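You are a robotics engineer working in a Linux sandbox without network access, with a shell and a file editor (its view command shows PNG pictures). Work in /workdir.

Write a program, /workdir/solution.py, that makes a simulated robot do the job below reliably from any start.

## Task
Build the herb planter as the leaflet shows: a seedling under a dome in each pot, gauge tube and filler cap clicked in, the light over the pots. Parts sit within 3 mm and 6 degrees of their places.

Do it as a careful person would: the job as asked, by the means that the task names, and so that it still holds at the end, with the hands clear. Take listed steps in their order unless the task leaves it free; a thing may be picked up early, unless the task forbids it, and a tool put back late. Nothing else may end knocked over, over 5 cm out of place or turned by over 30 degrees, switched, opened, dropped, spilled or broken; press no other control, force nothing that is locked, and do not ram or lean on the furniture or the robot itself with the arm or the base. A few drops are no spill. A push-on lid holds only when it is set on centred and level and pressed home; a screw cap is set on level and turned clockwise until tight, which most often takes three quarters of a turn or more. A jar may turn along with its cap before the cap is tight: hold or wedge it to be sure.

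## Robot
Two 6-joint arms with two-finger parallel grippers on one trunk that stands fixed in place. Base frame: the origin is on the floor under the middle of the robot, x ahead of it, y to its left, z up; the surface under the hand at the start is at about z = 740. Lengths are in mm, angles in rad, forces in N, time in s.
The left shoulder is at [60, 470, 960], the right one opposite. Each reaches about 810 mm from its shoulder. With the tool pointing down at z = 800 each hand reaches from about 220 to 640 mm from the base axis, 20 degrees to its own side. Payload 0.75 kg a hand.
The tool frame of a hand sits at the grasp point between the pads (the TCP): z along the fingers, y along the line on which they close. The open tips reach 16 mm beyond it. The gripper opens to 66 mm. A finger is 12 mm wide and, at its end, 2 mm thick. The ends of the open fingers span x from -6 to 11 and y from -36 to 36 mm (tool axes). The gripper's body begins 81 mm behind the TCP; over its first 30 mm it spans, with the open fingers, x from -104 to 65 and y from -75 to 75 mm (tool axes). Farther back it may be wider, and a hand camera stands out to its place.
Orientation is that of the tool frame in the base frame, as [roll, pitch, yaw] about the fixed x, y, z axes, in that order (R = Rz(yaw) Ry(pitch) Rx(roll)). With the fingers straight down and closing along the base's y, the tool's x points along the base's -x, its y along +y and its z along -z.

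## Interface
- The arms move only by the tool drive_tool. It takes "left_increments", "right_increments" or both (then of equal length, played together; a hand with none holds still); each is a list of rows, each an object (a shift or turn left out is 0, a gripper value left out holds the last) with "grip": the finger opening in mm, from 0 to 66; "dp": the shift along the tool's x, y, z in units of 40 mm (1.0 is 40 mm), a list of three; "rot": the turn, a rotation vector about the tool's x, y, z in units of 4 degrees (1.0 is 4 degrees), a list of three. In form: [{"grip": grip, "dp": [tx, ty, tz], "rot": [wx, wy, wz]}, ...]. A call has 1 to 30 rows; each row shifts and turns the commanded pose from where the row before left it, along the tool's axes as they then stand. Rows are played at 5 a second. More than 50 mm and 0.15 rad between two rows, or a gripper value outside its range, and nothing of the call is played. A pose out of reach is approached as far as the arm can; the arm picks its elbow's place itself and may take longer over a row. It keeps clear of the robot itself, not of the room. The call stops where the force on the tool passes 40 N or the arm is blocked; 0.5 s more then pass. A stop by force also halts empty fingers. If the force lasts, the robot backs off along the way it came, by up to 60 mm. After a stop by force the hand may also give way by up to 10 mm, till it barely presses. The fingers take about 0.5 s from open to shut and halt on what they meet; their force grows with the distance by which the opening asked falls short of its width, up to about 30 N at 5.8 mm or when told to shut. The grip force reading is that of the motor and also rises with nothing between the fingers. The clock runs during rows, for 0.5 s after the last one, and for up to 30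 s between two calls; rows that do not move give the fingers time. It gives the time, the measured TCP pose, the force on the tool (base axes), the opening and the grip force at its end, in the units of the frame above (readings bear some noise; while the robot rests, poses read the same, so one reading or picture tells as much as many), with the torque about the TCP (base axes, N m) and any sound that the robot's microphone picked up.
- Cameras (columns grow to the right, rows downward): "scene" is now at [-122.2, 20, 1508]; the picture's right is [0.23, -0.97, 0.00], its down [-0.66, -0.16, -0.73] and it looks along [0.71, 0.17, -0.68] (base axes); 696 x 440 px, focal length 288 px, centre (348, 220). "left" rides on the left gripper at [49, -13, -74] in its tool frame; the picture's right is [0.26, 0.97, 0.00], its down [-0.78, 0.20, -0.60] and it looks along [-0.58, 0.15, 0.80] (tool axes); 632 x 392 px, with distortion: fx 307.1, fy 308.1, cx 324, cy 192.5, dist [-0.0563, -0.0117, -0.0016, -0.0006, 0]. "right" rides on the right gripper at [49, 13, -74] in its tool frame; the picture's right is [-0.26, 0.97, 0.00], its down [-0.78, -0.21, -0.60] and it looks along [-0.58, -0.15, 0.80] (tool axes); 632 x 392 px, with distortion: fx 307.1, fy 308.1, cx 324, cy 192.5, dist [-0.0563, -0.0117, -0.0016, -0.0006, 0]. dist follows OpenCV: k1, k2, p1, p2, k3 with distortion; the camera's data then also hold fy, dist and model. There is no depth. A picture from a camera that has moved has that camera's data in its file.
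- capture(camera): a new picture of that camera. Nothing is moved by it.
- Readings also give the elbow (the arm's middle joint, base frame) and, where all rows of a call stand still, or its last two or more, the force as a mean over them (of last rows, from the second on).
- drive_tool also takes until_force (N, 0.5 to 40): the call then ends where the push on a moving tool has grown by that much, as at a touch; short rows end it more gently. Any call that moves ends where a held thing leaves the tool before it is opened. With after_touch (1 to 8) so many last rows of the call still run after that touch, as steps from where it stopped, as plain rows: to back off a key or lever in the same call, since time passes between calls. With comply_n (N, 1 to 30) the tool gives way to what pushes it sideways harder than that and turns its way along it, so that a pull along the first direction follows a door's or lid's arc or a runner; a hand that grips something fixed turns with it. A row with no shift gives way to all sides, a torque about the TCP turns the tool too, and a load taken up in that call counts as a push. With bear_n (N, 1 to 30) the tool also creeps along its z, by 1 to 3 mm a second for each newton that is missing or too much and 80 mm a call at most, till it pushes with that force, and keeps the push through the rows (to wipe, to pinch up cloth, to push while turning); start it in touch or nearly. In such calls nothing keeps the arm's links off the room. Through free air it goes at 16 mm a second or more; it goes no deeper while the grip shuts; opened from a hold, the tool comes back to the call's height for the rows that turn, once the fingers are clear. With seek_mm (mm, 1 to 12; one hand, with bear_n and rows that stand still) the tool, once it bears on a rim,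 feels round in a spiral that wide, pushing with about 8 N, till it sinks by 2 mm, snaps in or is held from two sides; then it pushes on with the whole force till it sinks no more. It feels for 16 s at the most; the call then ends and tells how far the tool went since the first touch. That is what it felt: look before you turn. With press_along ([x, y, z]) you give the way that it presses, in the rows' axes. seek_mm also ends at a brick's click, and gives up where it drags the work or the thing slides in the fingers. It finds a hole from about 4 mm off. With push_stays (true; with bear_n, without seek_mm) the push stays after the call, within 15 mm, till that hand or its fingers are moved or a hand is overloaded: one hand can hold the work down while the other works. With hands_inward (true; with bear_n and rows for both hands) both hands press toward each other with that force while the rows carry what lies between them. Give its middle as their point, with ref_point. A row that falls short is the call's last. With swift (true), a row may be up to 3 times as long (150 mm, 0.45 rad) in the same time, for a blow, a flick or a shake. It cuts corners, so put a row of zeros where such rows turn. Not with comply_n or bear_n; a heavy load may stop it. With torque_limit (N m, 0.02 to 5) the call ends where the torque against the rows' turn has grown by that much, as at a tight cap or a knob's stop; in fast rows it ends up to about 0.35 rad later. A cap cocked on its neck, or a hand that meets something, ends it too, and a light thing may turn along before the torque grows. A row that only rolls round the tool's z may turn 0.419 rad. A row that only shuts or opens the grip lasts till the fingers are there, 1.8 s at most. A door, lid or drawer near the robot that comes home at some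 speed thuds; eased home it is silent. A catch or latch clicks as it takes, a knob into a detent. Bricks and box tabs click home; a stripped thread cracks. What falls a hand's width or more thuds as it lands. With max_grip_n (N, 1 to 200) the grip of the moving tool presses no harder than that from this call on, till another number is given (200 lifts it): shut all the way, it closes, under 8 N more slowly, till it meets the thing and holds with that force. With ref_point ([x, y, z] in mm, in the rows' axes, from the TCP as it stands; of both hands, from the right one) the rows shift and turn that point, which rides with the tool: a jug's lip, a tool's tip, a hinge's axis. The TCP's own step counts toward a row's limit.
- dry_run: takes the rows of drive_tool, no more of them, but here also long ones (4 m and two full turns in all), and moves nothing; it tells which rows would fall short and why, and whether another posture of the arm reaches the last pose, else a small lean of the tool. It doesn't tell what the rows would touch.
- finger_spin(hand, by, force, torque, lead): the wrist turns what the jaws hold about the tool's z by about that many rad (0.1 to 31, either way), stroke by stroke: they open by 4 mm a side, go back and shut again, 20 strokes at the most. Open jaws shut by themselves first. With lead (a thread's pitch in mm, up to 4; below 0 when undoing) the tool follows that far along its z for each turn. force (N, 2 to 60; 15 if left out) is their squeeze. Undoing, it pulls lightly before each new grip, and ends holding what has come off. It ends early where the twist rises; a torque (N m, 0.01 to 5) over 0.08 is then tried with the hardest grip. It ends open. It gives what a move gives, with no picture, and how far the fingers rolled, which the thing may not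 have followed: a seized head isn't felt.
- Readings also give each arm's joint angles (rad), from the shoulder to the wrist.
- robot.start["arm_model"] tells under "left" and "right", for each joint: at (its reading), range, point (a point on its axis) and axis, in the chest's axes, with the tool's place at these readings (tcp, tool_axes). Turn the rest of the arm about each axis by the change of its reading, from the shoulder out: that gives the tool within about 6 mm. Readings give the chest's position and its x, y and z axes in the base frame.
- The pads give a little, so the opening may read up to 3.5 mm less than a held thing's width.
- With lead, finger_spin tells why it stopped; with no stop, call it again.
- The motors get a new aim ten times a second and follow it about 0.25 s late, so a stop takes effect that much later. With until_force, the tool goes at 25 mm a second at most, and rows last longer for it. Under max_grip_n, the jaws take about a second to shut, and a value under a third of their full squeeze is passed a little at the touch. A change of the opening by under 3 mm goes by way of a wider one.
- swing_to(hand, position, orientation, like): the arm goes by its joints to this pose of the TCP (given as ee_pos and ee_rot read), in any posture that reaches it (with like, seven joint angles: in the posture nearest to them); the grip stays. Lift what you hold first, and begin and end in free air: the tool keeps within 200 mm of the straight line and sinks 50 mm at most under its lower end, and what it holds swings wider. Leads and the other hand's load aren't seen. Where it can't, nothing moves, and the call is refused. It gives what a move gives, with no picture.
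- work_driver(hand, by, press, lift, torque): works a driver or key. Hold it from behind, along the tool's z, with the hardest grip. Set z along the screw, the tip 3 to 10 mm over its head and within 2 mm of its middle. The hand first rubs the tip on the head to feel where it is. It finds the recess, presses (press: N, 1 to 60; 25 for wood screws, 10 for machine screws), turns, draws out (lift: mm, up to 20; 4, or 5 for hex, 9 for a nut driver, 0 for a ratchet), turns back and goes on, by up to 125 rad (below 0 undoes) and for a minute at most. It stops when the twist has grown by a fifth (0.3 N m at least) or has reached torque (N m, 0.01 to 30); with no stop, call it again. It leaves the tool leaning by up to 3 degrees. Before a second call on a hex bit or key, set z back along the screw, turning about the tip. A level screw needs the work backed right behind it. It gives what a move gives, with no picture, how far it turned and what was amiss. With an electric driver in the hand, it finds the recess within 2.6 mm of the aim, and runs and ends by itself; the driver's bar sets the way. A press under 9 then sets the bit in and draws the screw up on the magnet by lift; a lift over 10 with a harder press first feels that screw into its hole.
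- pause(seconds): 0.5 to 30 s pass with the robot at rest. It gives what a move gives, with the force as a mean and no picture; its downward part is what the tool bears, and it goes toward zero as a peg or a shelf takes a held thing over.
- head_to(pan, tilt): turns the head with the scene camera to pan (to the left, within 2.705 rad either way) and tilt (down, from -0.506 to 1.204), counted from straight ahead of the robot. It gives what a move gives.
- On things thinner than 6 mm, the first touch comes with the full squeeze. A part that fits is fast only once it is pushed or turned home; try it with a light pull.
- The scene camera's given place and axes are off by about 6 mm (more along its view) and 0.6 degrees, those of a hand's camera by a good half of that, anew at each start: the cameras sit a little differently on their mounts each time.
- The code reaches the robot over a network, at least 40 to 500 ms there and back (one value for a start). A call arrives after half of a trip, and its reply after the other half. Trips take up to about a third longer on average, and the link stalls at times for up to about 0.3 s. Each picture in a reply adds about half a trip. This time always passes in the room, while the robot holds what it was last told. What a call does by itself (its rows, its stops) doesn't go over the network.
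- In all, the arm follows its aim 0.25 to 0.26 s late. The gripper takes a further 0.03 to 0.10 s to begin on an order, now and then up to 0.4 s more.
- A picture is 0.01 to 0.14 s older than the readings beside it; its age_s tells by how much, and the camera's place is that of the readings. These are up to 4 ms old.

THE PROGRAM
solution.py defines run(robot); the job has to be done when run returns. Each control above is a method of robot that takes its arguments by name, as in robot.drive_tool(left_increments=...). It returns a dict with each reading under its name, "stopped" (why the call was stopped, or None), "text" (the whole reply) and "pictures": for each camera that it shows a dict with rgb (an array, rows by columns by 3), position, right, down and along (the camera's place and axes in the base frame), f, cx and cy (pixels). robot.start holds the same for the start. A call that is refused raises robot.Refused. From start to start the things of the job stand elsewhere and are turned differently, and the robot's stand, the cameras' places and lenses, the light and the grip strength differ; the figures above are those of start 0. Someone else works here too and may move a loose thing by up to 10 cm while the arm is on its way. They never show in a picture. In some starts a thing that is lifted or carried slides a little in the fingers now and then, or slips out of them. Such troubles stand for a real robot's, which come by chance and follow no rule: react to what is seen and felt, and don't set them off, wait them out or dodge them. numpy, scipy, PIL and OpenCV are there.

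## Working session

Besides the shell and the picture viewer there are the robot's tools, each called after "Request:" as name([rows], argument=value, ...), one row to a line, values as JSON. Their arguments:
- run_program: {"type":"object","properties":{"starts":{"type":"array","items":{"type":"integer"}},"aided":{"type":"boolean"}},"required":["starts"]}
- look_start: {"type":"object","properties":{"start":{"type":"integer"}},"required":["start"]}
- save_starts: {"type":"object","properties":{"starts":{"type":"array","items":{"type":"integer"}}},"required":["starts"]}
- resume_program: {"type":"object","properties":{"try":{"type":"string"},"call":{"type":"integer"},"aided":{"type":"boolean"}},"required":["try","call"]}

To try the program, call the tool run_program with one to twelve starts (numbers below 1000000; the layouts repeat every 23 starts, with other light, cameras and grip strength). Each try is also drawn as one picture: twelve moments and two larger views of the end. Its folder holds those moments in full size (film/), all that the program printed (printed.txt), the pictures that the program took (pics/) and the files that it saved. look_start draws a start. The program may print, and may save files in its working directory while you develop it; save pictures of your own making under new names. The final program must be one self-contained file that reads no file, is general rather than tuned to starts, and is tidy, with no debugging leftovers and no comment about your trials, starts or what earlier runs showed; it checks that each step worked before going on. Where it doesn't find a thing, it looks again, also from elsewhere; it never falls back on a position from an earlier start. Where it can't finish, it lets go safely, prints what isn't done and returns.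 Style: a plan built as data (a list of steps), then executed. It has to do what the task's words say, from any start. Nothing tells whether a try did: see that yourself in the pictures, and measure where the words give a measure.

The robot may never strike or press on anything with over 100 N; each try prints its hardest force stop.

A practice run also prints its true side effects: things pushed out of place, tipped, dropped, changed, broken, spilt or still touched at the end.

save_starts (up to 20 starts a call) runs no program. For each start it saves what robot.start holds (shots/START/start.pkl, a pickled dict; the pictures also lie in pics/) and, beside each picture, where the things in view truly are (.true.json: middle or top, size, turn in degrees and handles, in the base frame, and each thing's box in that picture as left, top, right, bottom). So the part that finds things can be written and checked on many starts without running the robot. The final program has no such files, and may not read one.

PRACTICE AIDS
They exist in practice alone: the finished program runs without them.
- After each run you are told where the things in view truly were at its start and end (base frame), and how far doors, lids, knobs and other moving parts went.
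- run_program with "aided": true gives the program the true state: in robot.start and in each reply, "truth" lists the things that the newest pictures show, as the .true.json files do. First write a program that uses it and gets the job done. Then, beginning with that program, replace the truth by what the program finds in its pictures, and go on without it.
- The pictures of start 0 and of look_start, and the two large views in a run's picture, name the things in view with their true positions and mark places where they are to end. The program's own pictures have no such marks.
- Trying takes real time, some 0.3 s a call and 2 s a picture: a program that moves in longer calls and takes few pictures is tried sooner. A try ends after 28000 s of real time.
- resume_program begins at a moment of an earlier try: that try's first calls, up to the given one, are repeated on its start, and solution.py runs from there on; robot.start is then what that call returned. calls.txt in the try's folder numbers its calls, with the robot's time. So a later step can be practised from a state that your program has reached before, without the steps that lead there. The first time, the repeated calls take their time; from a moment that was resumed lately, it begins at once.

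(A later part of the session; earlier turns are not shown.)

Request:
run_program(starts=[23,24,25,26,27,28,29,30,31,32,33,34], aided=true)

```text
start 23: the program ran to its end; ended at 68 s after 44 calls; force stops 0; side effects: none; picture: runs/011_start23/film.png
truly, at the start (base frame, mm): planter trough middle [522.0, -31.0, 770.0], turned -91.0 degrees; planter deck middle [480.0, 384.0, 763.0], turned 180.0 degrees; seedling pot middle [376.0, -125.0, 766.0], turned -120.0 degrees; basil seedling middle [608.0, -379.0, 780.0], turned -98.0 degrees; seedling dome middle [538.0, -281.0, 765.0], turned -110.0 degrees; seedling pot middle [752.0, -350.0, 766.0], turned -96.0 degrees; basil seedling middle [295.0, -207.0, 776.0], turned -163.0 degrees; seedling dome middle [522.0, -570.0, 761.0], turned 11.0 degrees; seedling pot middle [385.0, 115.0, 766.0], turned 65.0 degrees; basil seedling middle [407.0, -316.0, 780.0], turned 133.0 degrees; seedling dome middle [368.0, -250.0, 765.0], turned -9.0 degrees; seedling pot middle [618.0, -304.0, 770.0], turned 21.0 degrees; basil seedling middle [633.0, -111.0, 776.0], turned -130.0 degrees; seedling dome middle [426.0, -395.0, 765.0], turned -2.0 degrees; level float middle [568.0, -444.0, 788.0], turned -91.0 degrees; light post middle [604.0, 250.0, 809.0], turned -90.0 degrees
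truly, at the end (base frame, mm): planter trough middle [522.0, -31.0, 770.0], turned -91.0 degrees; planter deck middle [480.0, 384.0, 763.0], turned 180.0 degrees; seedling pot middle [376.0, -125.0, 766.0], turned -120.0 degrees; basil seedling middle [608.0, -379.0, 780.0], turned -98.0 degrees; seedling dome middle [538.0, -281.0, 765.0], turned -110.0 degrees; seedling pot middle [752.0, -350.0, 766.0], turned -96.0 degrees; basil seedling middle [295.0, -207.0, 776.0], turned -163.0 degrees; seedling dome middle [522.0, -570.0, 761.0], turned 11.0 degrees; seedling pot middle [385.0, 115.0, 766.0], turned 65.0 degrees; basil seedling middle [407.0, -316.0, 780.0], turned 133.0 degrees; seedling dome middle [368.0, -250.0, 765.0], turned -9.0 degrees; seedling pot middle [618.0, -304.0, 770.0], turned 21.0 degrees; basil seedling middle [633.0, -111.0, 776.0], turned -130.0 degrees; seedling dome middle [426.0, -395.0, 765.0], turned -2.0 degrees; level float middle [568.0, -444.0, 788.0], turned -91.0 degrees; light post middle [604.0, 250.0, 809.0], turned -90.0 degrees

start 24: the program ran to its end; ended at 69 s after 44 calls; force stops 0; side effects: none; picture: runs/011_start24/film.png
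truly, at the start (base frame, mm): planter trough middle [508.0, 68.0, 770.0], turned -83.0 degrees; planter deck middle [567.0, 524.0, 765.0], turned -169.0 degrees; seedling pot middle [428.0, -346.0, 770.0], turned -107.0 degrees; basil seedling middle [386.0, -69.0, 776.0], turned -153.0 degrees; seedling dome middle [393.0, -217.0, 765.0], turned 134.0 degrees; seedling pot middle [445.0, -146.0, 770.0], turned -90.0 degrees; basil seedling middle [646.0, -5.0, 776.0], turned 132.0 degrees; seedling dome middle [530.0, -225.0, 765.0], turned 102.0 degrees; seedling pot middle [731.0, -292.0, 766.0], turned 22.0 degrees; basil seedling middle [758.0, -189.0, 776.0], turned 89.0 degrees; seedling dome middle [453.0, -474.0, 761.0], turned -55.0 degrees; seedling pot middle [368.0, 95.0, 766.0], turned 90.0 degrees; basil seedling middle [621.0, -347.0, 780.0], turned 80.0 degrees; seedling dome middle [605.0, -221.0, 765.0], turned -90.0 degrees; level float middle [565.0, -340.0, 788.0], turned -90.0 degrees; light post middle [603.0, 367.0, 809.0], turned -84.0 degrees
truly, at the end (base frame, mm): planter trough middle [508.0, 68.0, 770.0], turned -83.0 degrees; planter deck middle [567.0, 524.0, 765.0], turned -169.0 degrees; seedling pot middle [428.0, -346.0, 770.0], turned -107.0 degrees; basil seedling middle [386.0, -69.0, 776.0], turned -153.0 degrees; seedling dome middle [393.0, -217.0, 765.0], turned 134.0 degrees; seedling pot middle [445.0, -146.0, 770.0], turned -90.0 degrees; basil seedling middle [646.0, -5.0, 776.0], turned 132.0 degrees; seedling dome middle [530.0, -225.0, 765.0], turned 102.0 degrees; seedling pot middle [731.0, -292.0, 766.0], turned 22.0 degrees; basil seedling middle [758.0, -189.0, 776.0], turned 89.0 degrees; seedling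 dome middle [453.0, -474.0, 761.0], turned -55.0 degrees; seedling pot middle [368.0, 95.0, 766.0], turned 90.0 degrees; basil seedling middle [621.0, -347.0, 780.0], turned 80.0 degrees; seedling dome middle [605.0, -221.0, 765.0], turned -90.0 degrees; level float middle [565.0, -340.0, 788.0], turned -90.0 degrees; light post middle [603.0, 367.0, 809.0], turned -84.0 degrees

start 25: the program ran to its end; ended at 77 s after 44 calls; force stops 0; side effects: none; picture: runs/011_start25/film.png
truly, at the start (base frame, mm): planter trough middle [450.0, 67.0, 770.0], turned -92.0 degrees; planter deck middle [444.0, 445.0, 763.0], turned -179.0 degrees; seedling pot middle [478.0, -243.0, 770.0], turned -99.0 degrees; basil seedling middle [335.0, -458.0, 776.0], turned 159.0 degrees; seedling dome middle [505.0, -451.0, 761.0], turned -37.0 degrees; seedling pot middle [272.0, -84.0, 766.0], turned 73.0 degrees; basil seedling middle [250.0, -474.0, 776.0], turned 134.0 degrees; seedling dome middle [584.0, 4.0, 761.0], turned -154.0 degrees; seedling pot middle [321.0, 54.0, 766.0], turned 149.0 degrees; basil seedling middle [573.0, -226.0, 780.0], turned -109.0 degrees; seedling dome middle [693.0, -455.0, 761.0], turned 29.0 degrees; seedling pot middle [588.0, 128.0, 766.0], turned 33.0 degrees; basil seedling middle [363.0, -295.0, 780.0], turned -141.0 degrees; seedling dome middle [341.0, -91.0, 761.0], turned -179.0 degrees; level float middle [515.0, -390.0, 788.0], turned -90.0 degrees; light post middle [571.0, 313.0, 809.0], turned -89.0 degrees
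truly, at the end (base frame, mm): planter trough middle [450.0, 67.0, 770.0], turned -92.0 degrees; planter deck middle [444.0, 445.0, 763.0], turned -179.0 degrees; seedling pot middle [478.0, -243.0, 770.0], turned -99.0 degrees; basil seedling middle [335.0, -458.0, 776.0], turned 159.0 degrees; seedling dome middle [505.0, -451.0, 761.0], turned -37.0 degrees; seedling pot middle [272.0, -84.0, 766.0], turned 73.0 degrees; basil seedling middle [250.0, -474.0, 776.0], turned 134.0 degrees; seedling dome middle [584.0, 4.0, 761.0], turned -154.0 degrees; seedling pot middle [321.0, 54.0, 766.0], turned 149.0 degrees; basil seedling middle [573.0, -226.0, 780.0], turned -109.0 degrees; seedling dome middle [693.0, -455.0, 761.0], turned 29.0 degrees; seedling pot middle [588.0, 128.0, 766.0], turned 33.0 degrees; basil seedling middle [363.0, -295.0, 780.0], turned -141.0 degrees; seedling dome middle [341.0, -91.0, 761.0], turned -179.0 degrees; level float middle [515.0, -390.0, 788.0], turned -90.0 degrees; light post middle [571.0, 313.0, 809.0], turned -89.0 degrees

start 26: the program ran to its end; ended at 69 s after 44 calls; force stops 0; side effects: none; picture: runs/011_start26/film.png
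truly, at the start (base frame, mm): planter trough middle [457.0, -35.0, 770.0], turned -93.0 degrees; planter deck middle [535.0, 431.0, 763.0], turned 169.0 degrees; seedling pot middle [322.0, -76.0, 766.0], turned -122.0 degrees; basil seedling middle [525.0, -317.0, 780.0], turned 35.0 degrees; seedling dome middle [331.0, -157.0, 761.0], turned 134.0 degrees; seedling pot middle [519.0, -245.0, 770.0], turned 177.0 degrees; basil seedling middle [618.0, -555.0, 776.0], turned 73.0 degrees; seedling dome middle [600.0, -236.0, 765.0], turned 145.0 degrees; seedling pot middle [617.0, -123.0, 766.0], turned 28.0 degrees; basil seedling middle [476.0, -374.0, 780.0], turned -90.0 degrees; seedling dome middle [728.0, -397.0, 761.0], turned -113.0 degrees; seedling pot middle [411.0, -245.0, 770.0], turned 68.0 degrees; basil seedling middle [447.0, -510.0, 776.0], turned -95.0 degrees; seedling dome middle [680.0, -295.0, 761.0], turned 125.0 degrees; level float middle [565.0, -440.0, 788.0], turned -90.0 degrees; light post middle [634.0, 278.0, 809.0], turned -101.0 degrees
truly, at the end (base frame, mm): planter trough middle [457.0, -35.0, 770.0], turned -93.0 degrees; planter deck middle [535.0, 431.0, 763.0], turned 169.0 degrees; seedling pot middle [322.0, -76.0, 766.0], turned -122.0 degrees; basil seedling middle [525.0, -317.0, 780.0], turned 35.0 degrees; seedling dome middle [331.0, -157.0, 761.0], turned 134.0 degrees; seedling pot middle [519.0, -245.0, 770.0], turned 177.0 degrees; basil seedling middle [618.0, -555.0, 776.0], turned 73.0 degrees; seedling dome middle [600.0, -236.0, 765.0], turned 145.0 degrees; seedling pot middle [617.0, -123.0, 766.0], turned 28.0 degrees; basil seedling middle [476.0, -374.0, 780.0], turned -90.0 degrees; seedling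 dome middle [728.0, -397.0, 761.0], turned -113.0 degrees; seedling pot middle [411.0, -245.0, 770.0], turned 68.0 degrees; basil seedling middle [447.0, -510.0, 776.0], turned -95.0 degrees; seedling dome middle [680.0, -295.0, 761.0], turned 125.0 degrees; level float middle [565.0, -440.0, 788.0], turned -90.0 degrees; light post middle [634.0, 278.0, 809.0], turned -101.0 degrees

start 27: the program ran to its end; ended at 78 s after 44 calls; force stops 0; side effects: none; picture: runs/011_start27/film.png
truly, at the start (base frame, mm): planter trough middle [495.0, 36.0, 770.0], turned -93.0 degrees; planter deck middle [459.0, 460.0, 765.0], turned -2.0 degrees; seedling pot middle [345.0, -98.0, 766.0], turned -55.0 degrees; basil seedling middle [577.0, -461.0, 776.0], turned -44.0 degrees; seedling dome middle [426.0, -343.0, 765.0], turned -154.0 degrees; seedling pot middle [572.0, -294.0, 770.0], turned 1.0 degrees; basil seedling middle [383.0, -506.0, 776.0], turned 111.0 degrees; seedling dome middle [361.0, -25.0, 761.0], turned 88.0 degrees; seedling pot middle [300.0, -179.0, 766.0], turned -4.0 degrees; basil seedling middle [608.0, -44.0, 776.0], turned 13.0 degrees; seedling dome middle [500.0, -338.0, 765.0], turned 69.0 degrees; seedling pot middle [446.0, -266.0, 770.0], turned -21.0 degrees; basil seedling middle [740.0, -430.0, 776.0], turned -55.0 degrees; seedling dome middle [783.0, -355.0, 761.0], turned -155.0 degrees; level float middle [565.0, -390.0, 788.0], turned -90.0 degrees; light post middle [612.0, 283.0, 809.0], turned -93.0 degrees
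truly, at the end (base frame, mm): planter trough middle [495.0, 36.0, 770.0], turned -93.0 degrees; planter deck middle [459.0, 460.0, 765.0], turned -2.0 degrees; seedling pot middle [345.0, -98.0, 766.0], turned -55.0 degrees; basil seedling middle [577.0, -461.0, 776.0], turned -44.0 degrees; seedling dome middle [426.0, -343.0, 765.0], turned -154.0 degrees; seedling pot middle [572.0, -294.0, 770.0], turned 1.0 degrees; basil seedling middle [383.0, -506.0, 776.0], turned 111.0 degrees; seedling dome middle [361.0, -25.0, 761.0], turned 88.0 degrees; seedling pot middle [300.0, -179.0, 766.0], turned -4.0 degrees; basil seedling middle [608.0, -44.0, 776.0], turned 13.0 degrees; seedling dome middle [500.0, -338.0, 765.0], turned 69.0 degrees; seedling pot middle [446.0, -266.0, 770.0], turned -21.0 degrees; basil seedling middle [740.0, -430.0, 776.0], turned -55.0 degrees; seedling dome middle [783.0, -355.0, 761.0], turned -155.0 degrees; level float middle [565.0, -390.0, 788.0], turned -90.0 degrees; light post middle [612.0, 283.0, 809.0], turned -93.0 degrees

start 28: the program ran to its end; ended at 72 s after 44 calls; force stops 0; side effects: none; picture: runs/011_start28/film.png
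truly, at the start (base frame, mm): planter trough middle [414.0, 31.0, 770.0], turned -88.0 degrees; planter deck middle [510.0, 461.0, 765.0], turned 153.0 degrees; seedling pot middle [315.0, -196.0, 770.0], turned -90.0 degrees; basil seedling middle [271.0, 5.0, 776.0], turned -160.0 degrees; seedling dome middle [329.0, -346.0, 765.0], turned 44.0 degrees; seedling pot middle [459.0, -482.0, 766.0], turned -140.0 degrees; basil seedling middle [424.0, -348.0, 780.0], turned -177.0 degrees; seedling dome middle [522.0, -190.0, 765.0], turned 103.0 degrees; seedling pot middle [648.0, -383.0, 766.0], turned -142.0 degrees; basil seedling middle [317.0, -448.0, 776.0], turned -173.0 degrees; seedling dome middle [555.0, -261.0, 765.0], turned -98.0 degrees; seedling pot middle [550.0, 54.0, 766.0], turned -154.0 degrees; basil seedling middle [388.0, -230.0, 780.0], turned 102.0 degrees; seedling dome middle [552.0, -48.0, 761.0], turned 67.0 degrees; level float middle [515.0, -390.0, 788.0], turned -90.0 degrees; light post middle [547.0, 279.0, 809.0], turned -90.0 degrees
truly, at the end (base frame, mm): planter trough middle [414.0, 31.0, 770.0], turned -88.0 degrees; planter deck middle [510.0, 461.0, 765.0], turned 153.0 degrees; seedling pot middle [315.0, -196.0, 770.0], turned -90.0 degrees; basil seedling middle [271.0, 5.0, 776.0], turned -160.0 degrees; seedling dome middle [329.0, -346.0, 765.0], turned 44.0 degrees; seedling pot middle [459.0, -482.0, 766.0], turned -140.0 degrees; basil seedling middle [424.0, -348.0, 780.0], turned -177.0 degrees; seedling dome middle [522.0, -190.0, 765.0], turned 103.0 degrees; seedling pot middle [648.0, -383.0, 766.0], turned -142.0 degrees; basil seedling middle [317.0, -448.0, 776.0], turned -173.0 degrees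; seedling dome middle [555.0, -261.0, 765.0], turned -98.0 degrees; seedling pot middle [550.0, 54.0, 766.0], turned -154.0 degrees; basil seedling middle [388.0, -230.0, 780.0], turned 102.0 degrees; seedling dome middle [552.0, -48.0, 761.0], turned 67.0 degrees; level float middle [515.0, -390.0, 788.0], turned -90.0 degrees; light post middle [547.0, 279.0, 809.0], turned -90.0 degrees

start 29: the program ran to its end; ended at 69 s after 44 calls; force stops 0; side effects: none; picture: runs/011_start29/film.png
truly, at the start (base frame, mm): planter trough middle [512.0, 18.0, 770.0], turned -90.0 degrees; planter deck middle [483.0, 443.0, 763.0], turned -179.0 degrees; seedling pot middle [530.0, -516.0, 766.0], turned -1.0 degrees; basil seedling middle [329.0, -368.0, 780.0], turned 122.0 degrees; seedling dome middle [736.0, -266.0, 761.0], turned -4.0 degrees; seedling pot middle [381.0, -138.0, 766.0], turned -99.0 degrees; basil seedling middle [567.0, -240.0, 780.0], turned 99.0 degrees; seedling dome middle [620.0, -102.0, 761.0], turned 2.0 degrees; seedling pot middle [476.0, -191.0, 770.0], turned -171.0 degrees; basil seedling middle [617.0, -1.0, 776.0], turned 28.0 degrees; seedling dome middle [575.0, -308.0, 765.0], turned 61.0 degrees; seedling pot middle [339.0, -24.0, 766.0], turned -51.0 degrees; basil seedling middle [376.0, -499.0, 776.0], turned 6.0 degrees; seedling dome middle [463.0, -459.0, 761.0], turned -19.0 degrees; level float middle [553.0, -386.0, 788.0], turned -89.0 degrees; light post middle [610.0, 312.0, 809.0], turned -89.0 degrees
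truly, at the end (base frame, mm): planter trough middle [512.0, 18.0, 770.0], turned -90.0 degrees; planter deck middle [483.0, 443.0, 763.0], turned -179.0 degrees; seedling pot middle [530.0, -516.0, 766.0], turned -1.0 degrees; basil seedling middle [329.0, -368.0, 780.0], turned 122.0 degrees; seedling dome middle [736.0, -266.0, 761.0], turned -4.0 degrees; seedling pot middle [381.0, -138.0, 766.0], turned -99.0 degrees; basil seedling middle [567.0, -240.0, 780.0], turned 99.0 degrees; seedling dome middle [620.0, -102.0, 761.0], turned 2.0 degrees; seedling pot middle [476.0, -191.0, 770.0], turned -171.0 degrees; basil seedling middle [617.0, -1.0, 776.0], turned 28.0 degrees; seedling dome middle [575.0, -308.0, 765.0], turned 61.0 degrees; seedling pot middle [339.0, -24.0, 766.0], turned -51.0 degrees; basil seedling middle [376.0, -499.0, 776.0], turned 6.0 degrees; seedling dome middle [463.0, -459.0, 761.0], turned -19.0 degrees; level float middle [553.0, -386.0, 788.0], turned -89.0 degrees; light post middle [610.0, 312.0, 809.0], turned -89.0 degrees

start 30: the program ran to its end; ended at 76 s after 44 calls; force stops 0; side effects: none; picture: runs/011_start30/film.png
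truly, at the start (base frame, mm): planter trough middle [416.0, 96.0, 770.0], turned -34.0 degrees; planter deck middle [477.0, 456.0, 763.0], turned 174.0 degrees; seedling pot middle [305.0, -94.0, 766.0], turned 111.0 degrees; basil seedling middle [354.0, -179.0, 780.0], turned -97.0 degrees; seedling dome middle [463.0, -320.0, 765.0], turned -154.0 degrees; seedling pot middle [530.0, -284.0, 770.0], turned -91.0 degrees; basil seedling middle [452.0, -510.0, 776.0], turned 120.0 degrees; seedling dome middle [516.0, -462.0, 761.0], turned 83.0 degrees; seedling pot middle [475.0, -196.0, 770.0], turned -90.0 degrees; basil seedling middle [450.0, -75.0, 776.0], turned 83.0 degrees; seedling dome middle [700.0, -301.0, 761.0], turned -70.0 degrees; seedling pot middle [556.0, -138.0, 766.0], turned -134.0 degrees; basil seedling middle [393.0, -274.0, 780.0], turned 30.0 degrees; seedling dome middle [663.0, -460.0, 761.0], turned -152.0 degrees; level float middle [515.0, -390.0, 788.0], turned -90.0 degrees; light post middle [588.0, 312.0, 809.0], turned -96.0 degrees
truly, at the end (base frame, mm): planter trough middle [416.0, 96.0, 770.0], turned -34.0 degrees; planter deck middle [477.0, 456.0, 763.0], turned 174.0 degrees; seedling pot middle [305.0, -94.0, 766.0], turned 111.0 degrees; basil seedling middle [354.0, -179.0, 780.0], turned -97.0 degrees; seedling dome middle [463.0, -320.0, 765.0], turned -154.0 degrees; seedling pot middle [530.0, -284.0, 770.0], turned -91.0 degrees; basil seedling middle [452.0, -510.0, 776.0], turned 120.0 degrees; seedling dome middle [516.0, -462.0, 761.0], turned 83.0 degrees; seedling pot middle [475.0, -196.0, 770.0], turned -90.0 degrees; basil seedling middle [450.0, -75.0, 776.0], turned 83.0 degrees; seedling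 dome middle [700.0, -301.0, 761.0], turned -70.0 degrees; seedling pot middle [556.0, -138.0, 766.0], turned -134.0 degrees; basil seedling middle [393.0, -274.0, 780.0], turned 30.0 degrees; seedling dome middle [663.0, -460.0, 761.0], turned -152.0 degrees; level float middle [515.0, -390.0, 788.0], turned -90.0 degrees; light post middle [588.0, 312.0, 809.0], turned -96.0 degrees

start 31: the program ran to its end; ended at 71 s after 44 calls; force stops 0; side effects: none; picture: runs/011_start31/film.png
truly, at the start (base frame, mm): planter trough middle [497.0, 89.0, 770.0], turned -93.0 degrees; planter deck middle [467.0, 490.0, 763.0], turned 177.0 degrees; seedling pot middle [714.0, -275.0, 766.0], turned -84.0 degrees; basil seedling middle [543.0, -278.0, 780.0], turned -116.0 degrees; seedling dome middle [440.0, -241.0, 765.0], turned -162.0 degrees; seedling pot middle [328.0, -439.0, 766.0], turned -142.0 degrees; basil seedling middle [721.0, -341.0, 776.0], turned -90.0 degrees; seedling dome middle [416.0, -423.0, 761.0], turned -150.0 degrees; seedling pot middle [501.0, -394.0, 766.0], turned 145.0 degrees; basil seedling middle [576.0, -471.0, 776.0], turned 108.0 degrees; seedling dome middle [347.0, -11.0, 761.0], turned -114.0 degrees; seedling pot middle [353.0, 86.0, 766.0], turned -133.0 degrees; basil seedling middle [449.0, -172.0, 780.0], turned -103.0 degrees; seedling dome middle [636.0, 20.0, 761.0], turned 20.0 degrees; level float middle [565.0, -340.0, 788.0], turned -90.0 degrees; light post middle [585.0, 350.0, 809.0], turned -93.0 degrees
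truly, at the end (base frame, mm): planter trough middle [497.0, 89.0, 770.0], turned -93.0 degrees; planter deck middle [467.0, 490.0, 763.0], turned 177.0 degrees; seedling pot middle [714.0, -275.0, 766.0], turned -84.0 degrees; basil seedling middle [543.0, -278.0, 780.0], turned -116.0 degrees; seedling dome middle [440.0, -241.0, 765.0], turned -162.0 degrees; seedling pot middle [328.0, -439.0, 766.0], turned -142.0 degrees; basil seedling middle [721.0, -341.0, 776.0], turned -90.0 degrees; seedling dome middle [416.0, -423.0, 761.0], turned -150.0 degrees; seedling pot middle [501.0, -394.0, 766.0], turned 145.0 degrees; basil seedling middle [576.0, -471.0, 776.0], turned 108.0 degrees; seedling dome middle [347.0, -11.0, 761.0], turned -114.0 degrees; seedling pot middle [353.0, 86.0, 766.0], turned -133.0 degrees; basil seedling middle [449.0, -172.0, 780.0], turned -103.0 degrees; seedling dome middle [636.0, 20.0, 761.0], turned 20.0 degrees; level float middle [565.0, -340.0, 788.0], turned -90.0 degrees; light post middle [585.0, 350.0, 809.0], turned -93.0 degrees

start 32: the program ran to its end; ended at 68 s after 44 calls; force stops 0; side effects: none; picture: runs/011_start32/film.png
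truly, at the start (base frame, mm): planter trough middle [492.0, 88.0, 770.0], turned -94.0 degrees; planter deck middle [502.0, 515.0, 765.0], turned 26.0 degrees; seedling pot middle [344.0, -81.0, 766.0], turned 78.0 degrees; basil seedling middle [338.0, -304.0, 780.0], turned 158.0 degrees; seedling dome middle [424.0, -451.0, 761.0], turned 78.0 degrees; seedling pot middle [759.0, -321.0, 766.0], turned 99.0 degrees; basil seedling middle [612.0, -87.0, 776.0], turned 167.0 degrees; seedling dome middle [475.0, -195.0, 765.0], turned -81.0 degrees; seedling pot middle [335.0, 152.0, 766.0], turned 13.0 degrees; basil seedling middle [359.0, -9.0, 776.0], turned 147.0 degrees; seedling dome middle [541.0, -284.0, 765.0], turned -68.0 degrees; seedling pot middle [519.0, -412.0, 766.0], turned 86.0 degrees; basil seedling middle [574.0, -183.0, 780.0], turned -139.0 degrees; seedling dome middle [297.0, -199.0, 761.0], turned 177.0 degrees; level float middle [565.0, -340.0, 788.0], turned -90.0 degrees; light post middle [599.0, 336.0, 809.0], turned -85.0 degrees
truly, at the end (base frame, mm): planter trough middle [492.0, 88.0, 770.0], turned -94.0 degrees; planter deck middle [502.0, 515.0, 765.0], turned 26.0 degrees; seedling pot middle [344.0, -81.0, 766.0], turned 78.0 degrees; basil seedling middle [338.0, -304.0, 780.0], turned 158.0 degrees; seedling dome middle [424.0, -451.0, 761.0], turned 78.0 degrees; seedling pot middle [759.0, -321.0, 766.0], turned 99.0 degrees; basil seedling middle [612.0, -87.0, 776.0], turned 167.0 degrees; seedling dome middle [475.0, -195.0, 765.0], turned -81.0 degrees; seedling pot middle [335.0, 152.0, 766.0], turned 13.0 degrees; basil seedling middle [359.0, -9.0, 776.0], turned 147.0 degrees; seedling dome middle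 [541.0, -284.0, 765.0], turned -68.0 degrees; seedling pot middle [519.0, -412.0, 766.0], turned 86.0 degrees; basil seedling middle [574.0, -183.0, 780.0], turned -139.0 degrees; seedling dome middle [297.0, -199.0, 761.0], turned 177.0 degrees; level float middle [565.0, -340.0, 788.0], turned -90.0 degrees; light post middle [599.0, 336.0, 809.0], turned -85.0 degrees

start 33: the program ran to its end; ended at 78 s after 44 calls; force stops 0; side effects: none; picture: runs/011_start33/film.png
truly, at the start (base frame, mm): planter trough middle [502.0, -29.0, 770.0], turned -87.0 degrees; planter deck middle [486.0, 434.0, 765.0], turned -180.0 degrees; seedling pot middle [328.0, -531.0, 766.0], turned -173.0 degrees; basil seedling middle [562.0, -506.0, 776.0], turned -175.0 degrees; seedling dome middle [334.0, 20.0, 761.0], turned 173.0 degrees; seedling pot middle [375.0, -247.0, 770.0], turned -54.0 degrees; basil seedling middle [611.0, -385.0, 780.0], turned 126.0 degrees; seedling dome middle [445.0, -321.0, 765.0], turned -90.0 degrees; seedling pot middle [631.0, -157.0, 766.0], turned -107.0 degrees; basil seedling middle [515.0, -436.0, 780.0], turned -24.0 degrees; seedling dome middle [502.0, -326.0, 765.0], turned 5.0 degrees; seedling pot middle [365.0, -150.0, 766.0], turned 119.0 degrees; basil seedling middle [402.0, -520.0, 776.0], turned 119.0 degrees; seedling dome middle [551.0, -240.0, 765.0], turned 18.0 degrees; level float middle [565.0, -440.0, 788.0], turned -90.0 degrees; light post middle [651.0, 258.0, 809.0], turned -90.0 degrees
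truly, at the end (base frame, mm): planter trough middle [502.0, -29.0, 770.0], turned -87.0 degrees; planter deck middle [486.0, 434.0, 765.0], turned -180.0 degrees; seedling pot middle [328.0, -531.0, 766.0], turned -173.0 degrees; basil seedling middle [562.0, -506.0, 776.0], turned -175.0 degrees; seedling dome middle [334.0, 20.0, 761.0], turned 173.0 degrees; seedling pot middle [375.0, -247.0, 770.0], turned -54.0 degrees; basil seedling middle [611.0, -385.0, 780.0], turned 126.0 degrees; seedling dome middle [445.0, -321.0, 765.0], turned -90.0 degrees; seedling pot middle [631.0, -157.0, 766.0], turned -107.0 degrees; basil seedling middle [515.0, -436.0, 780.0], turned -24.0 degrees; seedling dome middle [502.0, -326.0, 765.0], turned 5.0 degrees; seedling pot middle [365.0, -150.0, 766.0], turned 119.0 degrees; basil seedling middle [402.0, -520.0, 776.0], turned 119.0 degrees; seedling dome middle [551.0, -240.0, 765.0], turned 18.0 degrees; level float middle [565.0, -440.0, 788.0], turned -90.0 degrees; light post middle [651.0, 258.0, 809.0], turned -90.0 degrees

start 34: the program ran to its end; ended at 75 s after 44 calls; force stops 0; side effects: none; picture: runs/011_start34/film.png
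truly, at the start (base frame, mm): planter trough middle [455.0, 75.0, 770.0], turned -90.0 degrees; planter deck middle [417.0, 535.0, 764.0], turned 37.0 degrees; seedling pot middle [318.0, -265.0, 770.0], turned -102.0 degrees; basil seedling middle [337.0, -435.0, 776.0], turned 7.0 degrees; seedling dome middle [329.0, -8.0, 761.0], turned 34.0 degrees; seedling pot middle [467.0, -271.0, 770.0], turned 70.0 degrees; basil seedling middle [766.0, -353.0, 776.0], turned 38.0 degrees; seedling dome middle [348.0, 70.0, 761.0], turned 48.0 degrees; seedling pot middle [489.0, -186.0, 770.0], turned 49.0 degrees; basil seedling middle [394.0, -440.0, 776.0], turned 65.0 degrees; seedling dome middle [464.0, -451.0, 761.0], turned -14.0 degrees; seedling pot middle [347.0, -155.0, 770.0], turned 77.0 degrees; basil seedling middle [700.0, -286.0, 776.0], turned -176.0 degrees; seedling dome middle [558.0, 0.0, 761.0], turned -3.0 degrees; level float middle [515.0, -340.0, 788.0], turned -90.0 degrees; light post middle [560.0, 315.0, 809.0], turned -90.0 degrees
truly, at the end (base frame, mm): planter trough middle [455.0, 75.0, 770.0], turned -90.0 degrees; planter deck middle [417.0, 535.0, 764.0], turned 37.0 degrees; seedling pot middle [318.0, -265.0, 770.0], turned -102.0 degrees; basil seedling middle [337.0, -435.0, 776.0], turned 7.0 degrees; seedling dome middle [329.0, -8.0, 761.0], turned 34.0 degrees; seedling pot middle [467.0, -271.0, 770.0], turned 70.0 degrees; basil seedling middle [766.0, -353.0, 776.0], turned 38.0 degrees; seedling dome middle [348.0, 70.0, 761.0], turned 48.0 degrees; seedling pot middle [489.0, -186.0, 770.0], turned 49.0 degrees; basil seedling middle [394.0, -440.0, 776.0], turned 65.0 degrees; seedling dome middle [464.0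, -451.0, 761.0], turned -14.0 degrees; seedling pot middle [347.0, -155.0, 770.0], turned 77.0 degrees; basil seedling middle [700.0, -286.0, 776.0], turned -176.0 degrees; seedling dome middle [558.0, 0.0, 761.0], turned -3.0 degrees; level float middle [515.0, -340.0, 788.0], turned -90.0 degrees; light post middle [560.0, 315.0, 809.0], turned -90.0 degrees
```

```bash
mkdir -p /workdir/dev/src; cd /workdir/dev; cat > src/00_head.py <<'E'
"""Builds the herb planter of the leaflet with two arms.

The robot surveys the table, calibrates its arms on what it sees, and then works through PLAN.
Every part is a small solid model that is fitted to the edges in the hand cameras' pictures: before
it is gripped, while it is held, and after it is set down. Lengths are in mm and angles in rad.
"""
import functools
import itertools
import math
from collections import namedtuple

import cv2
import numpy as np
from scipy import ndimage
from scipy.spatial.transform import Rotation

cv2.setNumThreads(1)

DEG = math.pi / 180
TABLE = 740.0
UP = np.array([0.0, 0.0, 1.0])
E
cat > src/10_geometry.py <<'E'
# ---------------------------------------------------------------- geometry

def turn(vector):
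    return cv2.Rodrigues(np.asarray(vector, float))[0]


def turn_of(rotation):
    return Rotation.from_matrix(rotation[:3, :3]).as_rotvec()


def frame(position=(0, 0, 0), rotation=None):
    pose = np.eye(4)
    pose[:3, 3] = position
    if rotation is not None:
        pose[:3, :3] = rotation
    return pose


def turned(x=0.0, y=0.0, z=0.0):
    return frame(rotation=turn((x, y, z)))


def upright(x, y, z, yaw=0.0):
    return frame((x, y, z), turn((0, 0, yaw)))


def raised(pose, height):
    return frame((0, 0, height)) @ pose


def invert(pose):
    return frame(-pose[:3, 3] @ pose[:3, :3], pose[:3, :3].T)


def carry(pose, points):
    return np.asarray(points) @ pose[:3, :3].T + pose[:3, 3]


def motion(step):
    """The pose for a small step: a rotation vector and a shift."""
    return frame(step[3:6], turn(step[:3]))


def motions(steps):
    poses = np.tile(np.eye(4), (len(steps), 1, 1))
    poses[:, :3, :3] = Rotation.from_rotvec(steps[:, :3]).as_matrix()
    poses[:, :3, 3] = steps[:, 3:6]
    return poses


def step_of(pose):
    return np.r_[turn_of(pose), pose[:3, 3]]


def adjoint(pose):
    """Takes a small step from the pose's axes to the base axes."""
    rotation, result = pose[:3, :3], np.zeros((6, 6))
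    result[:3, :3] = result[3:, 3:] = rotation
    result[3:, :3] = np.cross(pose[:3, 3], rotation.T).T
    return result


def yaw_of(pose):
    return math.atan2(pose[1, 0], pose[0, 0])


def tilt_of(pose):
    return math.acos(np.clip(pose[2, 2], -1, 1))


def wrapped(angle, period=2 * math.pi):
    return (angle + period / 2) % period - period / 2


def length(vector):
    return float(np.linalg.norm(vector))


def lattice(*axes):
    return np.stack(np.meshgrid(*axes, indexing="ij"), -1).reshape(-1, len(axes)).astype(float)
E
cat > src/20_shapes.py <<'E'
# ---------------------------------------------------------------- solid models

class Prism(namedtuple("Prism", "z0 z1 r0 r1 x y hx hy hole")):
    """An upright rectangle of half sides hx, hy, grown by a radius that runs from r0 to r1."""

    def distance(self, points):
        z = points[..., 2]
        qx, qy = np.abs(points[..., 0] - self.x) - self.hx, np.abs(points[..., 1] - self.y) - self.hy
        side = np.hypot(np.maximum(qx, 0), np.maximum(qy, 0)) + np.minimum(np.maximum(qx, qy), 0)
        side -= self.r0 + (self.r1 - self.r0) * np.clip((z - self.z0) / (self.z1 - self.z0), 0, 1)
        if self.hole:
            return np.maximum(side, self.z0 - z)
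        end = np.maximum(self.z0 - z, z - self.z1)
        return np.hypot(np.maximum(side, 0), np.maximum(end, 0)) + np.minimum(np.maximum(side, end), 0)

    def ring(self, z, radius):
        """Points round the outline at one height, with the stretch of edge that each stands for."""
        spacing = float(np.clip((max(self.hx, self.hy) + radius) / 8, 2.0, 7.0))
        points, spans = [], []
        for k, (sx, sy) in enumerate(((1, 1), (-1, 1), (-1, -1), (1, -1))):
            corner = np.array([self.x + sx * self.hx, self.y + sy * self.hy])
            count = round(radius * math.pi / 2 / spacing)
            for angle in (k + (np.arange(count) + 0.5) / max(count, 1)) * math.pi / 2:
                out = np.array([math.cos(angle), math.sin(angle)])
                points.append(corner + radius * out)
                spans.append(np.array([-out[1], out[0]]) * radius * math.pi / 2 / count)
            out = np.array([math.cos((k + 1) * math.pi / 2), math.sin((k + 1) * math.pi / 2)])
            side = np.array([-out[1], out[0]]) * 2 * (self.hy if k % 2 else self.hx)
            count = round(length(side) / spacing)
            for share in (np.arange(count) + 0.5) / max(count, 1):
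                points.append(corner + radius * out + share * side)
                spans.append(side / count)
        return np.c_[points, np.full(len(points), z)], np.c_[spans, np.zeros(len(spans))]

    def sides(self, eye):
        """Points on the upright edges, or on the contour lines, as seen from the eye."""
        height = self.z1 - self.z0
        count = max(1, round(height / 4))
        shares = (np.arange(count)[:, None] + 0.5) / count
        signs = ((1, 1), (-1, 1), (-1, -1), (1, -1)) if self.hx or self.hy else ((0, 0),)
        for sx, sy in signs:
            corner = np.array([self.x + sx * self.hx, self.y + sy * self.hy])
            outs = [np.zeros(2)]
            if self.r1:
                way = eye[:2] - corner
                ratio = (self.r0 + (self.r1 - self.r0) * (eye[2] - self.z0) / height) / max(length(way), 1e-6)
                angles = [math.atan2(way[1], way[0]) + s * math.acos(ratio) for s in (1, -1) if abs(ratio) < 1]
                outs = [np.array([math.cos(a), math.sin(a)]) for a in angles]
            for out in outs:
                if out[0] * sx >= 0 and out[1] * sy >= 0:
                    line = np.r_[(self.r1 - self.r0) * out, height]
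                    yield np.r_[corner + self.r0 * out, self.z0] + shares * line, np.tile(line / count, (count, 1))


def disc(z0, z1, r0, r1=None, at=(0, 0), hole=False):
    return Prism(z0, z1, r0, r0 if r1 is None else r1, *at, 0, 0, hole)


def block(z0, z1, hx, hy, corner=0, at=(0, 0), hole=False):
    return Prism(z0, z1, corner, corner, *at, hx - corner, hy - corner, hole)


class Shape:
    """A part, standing on z = 0: prisms added or cut out in turn, and marks of known colour."""

    def __init__(self, name, prisms, marks=(), clear=False, hidden=(), lines=()):
        self.name, self.prisms, self.clear = name, list(prisms) + list(hidden), clear
        self.drawn = list(prisms)
        self.marks = [(colour, np.array(points, float)) for colour, points in marks]
        solids = [p for p in self.prisms if not p.hole]
        reach = np.array([[p.hx + max(p.r0, p.r1), p.hy + max(p.r0, p.r1)] for p in solids])
        middles = np.array([[p.x, p.y] for p in solids])
        self.low = np.r_[(middles - reach).min(0), min(p.z0 for p in solids)]
        self.high = np.r_[(middles + reach).max(0), max(p.z1 for p in solids)]
        self.middle = (self.low + self.high) / 2
        self.radius = length(self.high - self.middle)
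        self.round = not any(p.hx or p.hy or p.x or p.y for p in self.drawn)
        rings = [p.ring(z, r) for p in self.drawn for z, r in ((p.z0, p.r0), (p.z1, p.r1))]
        rings += [disc(0, 1, r).ring(z, r) for z, r in lines]
        points, spans = (np.vstack(part) for part in zip(*rings))
        keep = np.zeros(len(points), bool)
        keep[np.unique(points.round(1), axis=0, return_index=True)[1]] = True
        keep &= np.abs(self.distance(points)) < 0.3
        self.ring_points, self.ring_spans = points[keep], spans[keep]

    def distance(self, points):
        result = np.full(points.shape[:-1], np.inf)
        for prism in self.prisms:
            own = prism.distance(points)
            result = np.maximum(result, -own) if prism.hole else np.minimum(result, own)
        return result

    def blocks(self, points, eye, depth=0.3):
        """Which of the points the shape hides from the eye, all in its own frame."""
        ways = eye - points
        spans = np.linalg.norm(ways, axis=1)
        ways = ways / spans[:, None] + 1e-9
        a, b = (self.low - points) / ways, (self.high - points) / ways
        gone, end = np.maximum(np.minimum(a, b).max(1), 0), np.minimum(np.maximum(a, b).min(1), spans)
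        hidden, live, least = np.zeros(len(points), bool), np.flatnonzero(gone < end), 0.7
        while len(live):
            gap = self.distance(points[live] + gone[live, None] * ways[live])
            hidden[live[gap < -depth]] = True
            gone[live] += np.maximum(gap, least)
            live, least = live[(gap >= -depth) & (gone[live] < end[live])], least * 1.15
        return hidden

    def edges(self, eye):
        """Points on the edges that the shape shows to the eye, and the stretch of edge at each."""
        parts = [(self.ring_points, self.ring_spans)] + [side for p in self.drawn for side in p.sides(eye)]
        points, spans = (np.vstack(part) for part in zip(*parts))
        if self.clear:
            return points, spans
        shown = ~self.blocks(points, eye) & (self.distance(points) < 0.3)
        return points[shown], spans[shown]

    @functools.cached_property
    def skin(self):
        """Points spread over the surface, for collision checks."""
        rings = []
        for p in (p for p in self.prisms if not p.hole):
            for share in np.linspace(0, 1, 2 + int((p.z1 - p.z0) / 18)):
                rings.append(p.ring(p.z0 + share * (p.z1 - p.z0), p.r0 + share * (p.r1 - p.r0))[0][::3])
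        return np.vstack(rings)


def circle(z, radius, count=6, at=(0, 0)):
    angles = np.arange(count) * 2 * math.pi / count
    return np.c_[at[0] + radius * np.cos(angles), at[1] + radius * np.sin(angles), np.full(count, z)]


def border(z, hx, hy):
    return block(0, 1, hx, hy).ring(z, 0)[0][::5]
E
cat > src/25_parts.py <<'E'
HOLES = [(x, -22.0) for x in (-108.0, -36.0, 36.0, 108.0)]
GAUGE, FILLER, SOCKET = (112.0, 38.0), (-112.0, 38.0), (0.0, 40.0)
PLATE = 14.0

TROUGH = Shape(
    "trough",
    [block(0, 60, 150, 64, 8), block(3, 60, 147, 61, 5, hole=True),
     disc(3, 40, 12.5, at=GAUGE), disc(3, 40, 10, at=GAUGE, hole=True)],
    marks=[("green", np.r_[border(8, 138, 52), border(54, 144, 58)]), ("not green", border(60, 160, 74))])
DECK = Shape(
    "deck",
    [block(PLATE - 4, PLATE, 150, 64, 8), *(disc(PLATE - 4, PLATE, 21.25, at=at, hole=True) for at in HOLES),
     disc(PLATE, PLATE + 6, 13.5, at=GAUGE), disc(PLATE - 4, PLATE + 6, 9.45, at=GAUGE, hole=True),
     disc(PLATE, PLATE + 6, 16, at=FILLER), disc(PLATE - 4, PLATE + 6, 12.9, at=FILLER, hole=True),
     block(PLATE, PLATE + 24, 13, 13, at=SOCKET), block(PLATE, PLATE + 24, 8.3, 8.3, at=SOCKET, hole=True)],
    marks=[("white", np.r_[lattice(np.linspace(-140, 140, 9), (-54, 10), [PLATE]), lattice((-70, -40, 40, 70), (36, 54), [PLATE])]),
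           ("not white", np.vstack([circle(PLATE - 2, 9, 3, at) for at in HOLES]))])
POT = Shape(
    "pot",
    [disc(0, 43, 15.5, 20.6), disc(43, 53, 24.5), disc(2, 47, 13.5, 18.6, hole=True), disc(47, 53, 22, hole=True)],
    marks=[("black", np.r_[circle(8, 12), circle(30, 15), circle(48, 20)])])
SEEDLING = Shape(
    "seedling", [disc(0, 52, 12, 16)], hidden=[disc(60, 71, 12)],
    marks=[("brown", np.r_[circle(6, 8), circle(25, 10)]), ("green", circle(67, 4))])
DOME = Shape("dome", [disc(0, 30, 21), disc(30, 43, 21, 11)], clear=True)
TUBE = Shape("tube", [disc(0, 7, 9.2), disc(7, 10, 14), disc(10, 60, 9.5)], clear=True)
CAP = Shape("cap", [disc(0, 8, 12.6), disc(8, 18, 17.5)], marks=[("orange", np.r_[circle(16, 13), circle(16, 4, 3)])])
FLOAT = Shape("float", [disc(0, 16, 9), disc(16, 88, 3)], marks=[("red", lattice([0], [0], np.linspace(40, 84, 6)))])
POST = Shape("post", [block(0, 130, 8, 8)], marks=[("not blue", lattice([0], [0], np.linspace(10, 125, 8)))])
LAMP = Shape(
    "lamp",
    [block(0, 26, 12.5, 12.5), block(8, 18, 8, 20, at=(0, -31)), block(0, 18, 115, 14, at=(0, -62))],
    marks=[("white", np.r_[lattice(np.linspace(-105, 105, 9), [-62], [14]), lattice([0], (-36, -24, -4, 4), [18])])])
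TRAY = Shape(
    "tray", [block(0, 16, 167, 130, 14), block(4, 16, 163, 126, 10, hole=True)],
    marks=[("not blue", border(10, 158, 121)), ("blue", border(0, 180, 143))])
E
cat > src/30_kinematics.py <<'E'
# ---------------------------------------------------------------- kinematics

SHOULDER = {"left": np.array([60.0, 470.0, 960.0]), "right": np.array([60.0, -470.0, 960.0])}
SENSE = {"left": -1, "right": 1}
UPPER_ARM, FOREARM, HAND = np.array([60.0, 0.0, 300.0]), 300.0, 199.8
DOWN = frame(rotation=np.diag([-1.0, 1.0, -1.0]))


def tool_pose(position, heading, tilt=0.0):
    """The fingers point down, leaning by tilt toward the heading; the camera rides at the rear."""
    return upright(*position, heading) @ turned(y=-tilt) @ DOWN


def forward(side, joints):
    """The tool's pose, and each joint's axis as a unit step in the base frame."""
    links = (SHOULDER[side], 0 * UP, UPPER_ARM, FOREARM * UP, 0 * UP, 0 * UP)
    roll, pitch = SENSE[side] * UP, np.array([0.0, 1.0, 0.0])
    pose, axes = np.eye(4), []
    for link, axis, angle in zip(links, (roll, pitch, pitch, roll, pitch, roll), joints):
        pose = pose @ frame(link, turn(axis * angle))
        way = pose[:3, :3] @ axis
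        axes.append(np.r_[way, np.cross(pose[:3, 3], way)])
    return pose @ frame(HAND * UP), np.array(axes).T


def inverse(side, poses):
    """Joint angles (elbow up, wrist bent down) for one pose or an array of them."""
    wrist = poses[..., :3, 3] - HAND * poses[..., :3, 2] - SHOULDER[side]
    span, upper = np.linalg.norm(wrist, axis=-1), length(UPPER_ARM)
    waist = np.arctan2(wrist[..., 1], wrist[..., 0])
    lean = np.arctan2(np.hypot(wrist[..., 0], wrist[..., 1]), wrist[..., 2])
    first = lean - np.arccos(np.clip((upper**2 + span**2 - FOREARM**2) / (2 * upper * span), -1, 1))
    second = lean + np.arccos(np.clip((FOREARM**2 + span**2 - upper**2) / (2 * FOREARM * span), -1, 1))
    shoulder = first - math.atan2(UPPER_ARM[0], UPPER_ARM[2])
    cw, sw, cs, ss = np.cos(waist), np.sin(waist), np.cos(second), np.sin(second)
    forearm = np.stack([np.stack(row, -1) for row in ((cw * cs, sw * cs, -ss), (-sw, cw, 0 * cw), (cw * ss, sw * ss, cs))], -2)
    rest, sense = forearm @ poses[..., :3, :3], SENSE[side]
    return np.stack([sense * waist, shoulder, second - shoulder, sense * np.arctan2(rest[..., 1, 2], rest[..., 0, 2]),
                     np.arccos(np.clip(rest[..., 2, 2], -1, 1)), sense * np.arctan2(rest[..., 2, 1], -rest[..., 2, 0])], -1)


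class Calibration:
    """How an arm truly differs from its readings: joint offsets, sag under gravity and the camera's mount."""

    SPREAD = np.r_[[2.2 * DEG] * 6, [0.4 * DEG] * 3, [0.5 * DEG] * 3, 3.0, 3.0, 6.0]

    def __init__(self, side):
        self.side, self.values = side, np.zeros(15)

    def basis(self, reading):
        """The joint angles at a read pose, and how the offsets and the sag add to each."""
        joints = inverse(self.side, reading)
        elbow = joints[1] + math.atan2(UPPER_ARM[0], UPPER_ARM[2])
        out = reading[:2, 2] @ (math.cos(joints[0]), SENSE[self.side] * math.sin(joints[0]))
        fore = math.sin(joints[1] + joints[2])
        basis = np.eye(6, 9)
        basis[1, 6] = math.sin(elbow) + 0.7 * fore + 0.2 * out - 1.3
        basis[2, 7] = fore + 0.3 * out - 0.9
        basis[4, 8] = out
        return joints, basis

    def true_pose(self, reading):
        joints, basis = self.basis(reading)
        return forward(self.side, joints + basis @ self.values[:9])[0] @ invert(forward(self.side, joints)[0]) @ reading

    def reading_for(self, pose):
        reading = pose
        for _ in range(4):
            reading = pose @ invert(self.true_pose(reading)) @ reading
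        return reading

    def slopes(self, reading, camera):
        """How the camera's pose moves with each of the values."""
        joints, basis = self.basis(reading)
        return np.c_[forward(self.side, joints + basis @ self.values[:9])[1] @ basis, adjoint(camera)]
E
python3 - <<'E'
import pickle,numpy as np
L=pickle.load(open('/workdir/runs/011_start23/log.pkl','rb'))
print({k:(v if k!='rgb' else v.shape) for k,v in L[1]['pic'].items()}); print({k:(v if k!='rgb' else v.shape) for k,v in L[0]['pic'].items()}); print(L[1]['read'])
import collections
for s in range(23,35):
    L=pickle.load(open(f'/workdir/runs/011_start{s}/log.pkl','rb'))
    T={}
    for l in L:
        for t in l['truth']:
            if t['name'] not in ('planter trough','planter deck','seedling pot','basil seedling','seedling dome','level float','light post'): T[t['name']]={k:v for k,v in t.items() if k not in('box','name')}
    if s<26: print(s,T)
    else: print(s,[(k,t['centre'],t['yaw'],t['tilt']) for k,t in T.items()])
E
```

```text
{'position': array([ 294.6,  -30.4, 1046.1]), 'right': array([-0.4257,  0.9036,  0.0471]), 'down': array([0.6406, 0.2642, 0.721 ]), 'along': array([ 0.639 ,  0.3371, -0.6914]), 'f': 307.1, 'cx': 324.0, 'cy': 192.5, 'fy': 308.1, 'dist': array([-0.0563, -0.0117, -0.0016, -0.0006,  0.    ]), 'model': 'radial', 'age_s': 0.042, 'rgb': (392, 632, 3)}
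{'position': array([-1.2490e+02, -1.0000e-01,  1.4996e+03]), 'right': array([-0.0014, -1.    ,  0.    ]), 'down': array([-0.7503,  0.001 , -0.6611]), 'along': array([ 0.6611, -0.0009, -0.7503]), 'f': 319.1, 'cx': 348.0, 'cy': 220.0, 'age_s': 0.053, 'rgb': (440, 696, 3)}
{'stopped': None, 'text': "clock: 12.8\nleft_ee_pos: [169.9, 558.6, 1014.9]\nleft_ee_rot: [-3.12, -0.01, -2.62]\nleft_contact_force: [0.5, -0.5, -0.5]\nleft_mean force: [-0.55, -0.46, -0.53]\nleft_wrist_torque: [-0.06, 0.07, 0.0]\nleft_finger_gap: 66.0\nleft_grip_force: 0.1\nleft_joint angles: [-0.705, -0.73, 0.0, 2.33, 0.019, 1.557, -0.185]\nleft_elbow: [-59.2, 369.0, 1222.8]\nright_ee_pos: [348.9, -1.0, 981.0]\nright_ee_rot: [3.14, 0.173, -2.445]\nright_contact_force: [-5.1, -8.1, -2.5]\nright_mean force: [-4.05, -6.89, -1.93]\nright_wrist_torque: [0.11, 0.02, 0.0]\nright_finger_gap: 66.0\nright_grip_force: 0.1\nright_joint angles: [1.038, 0.597, 0.0, 0.962, -0.058, 1.419, 0.346]\nright_elbow: [171.3, -282.0, 1174.1]\nright joints allow a turn about the tool's z of: [2.618, -3.316]\nchest position: [0.0, -0.0, 960.2]\nchest axes: [[1.0, 0.0, 0.0], [0.0, 1.0, 0.0], [0.0, 0.0, 1.0]]\nhead pan, tilt: [-0.002, 0.848]", 'clock': 12.8, 'left_ee_pos': [169.9, 558.6, 1014.9], 'left_ee_rot': [-3.12, -0.01, -2.62], 'left_contact_force': [0.5, -0.5, -0.5], 'left_mean force': [-0.55, -0.46, -0.53], 'left_wrist_torque': [-0.06, 0.07, 0.0], 'left_finger_gap': 66.0, 'left_grip_force': 0.1, 'left_joint angles': [-0.705, -0.73, 0.0, 2.33, 0.019, 1.557, -0.185], 'left_elbow': [-59.2, 369.0, 1222.8], 'right_ee_pos': [348.9, -1.0, 981.0], 'right_ee_rot': [3.14, 0.173, -2.445], 'right_contact_force': [-5.1, -8.1, -2.5], 'right_mean force': [-4.05, -6.89, -1.93], 'right_wrist_torque': [0.11, 0.02, 0.0], 'right_finger_gap': 66.0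, 'right_grip_force': 0.1, 'right_joint angles': [1.038, 0.597, 0.0, 0.962, -0.058, 1.419, 0.346], 'right_elbow': [171.3, -282.0, 1174.1], "right joints allow a turn about the tool's z of": [2.618, -3.316], 'chest position': [0.0, -0.0, 960.2], 'chest axes': [[1.0, 0.0, 0.0], [0.0, 1.0, 0.0], [0.0, 0.0, 1.0]], 'head pan, tilt': [-0.002, 0.848]}
23 {}
24 {}
25 {}
26 []
27 []
28 []
29 []
30 []
31 []
32 []
33 []
34 []
```

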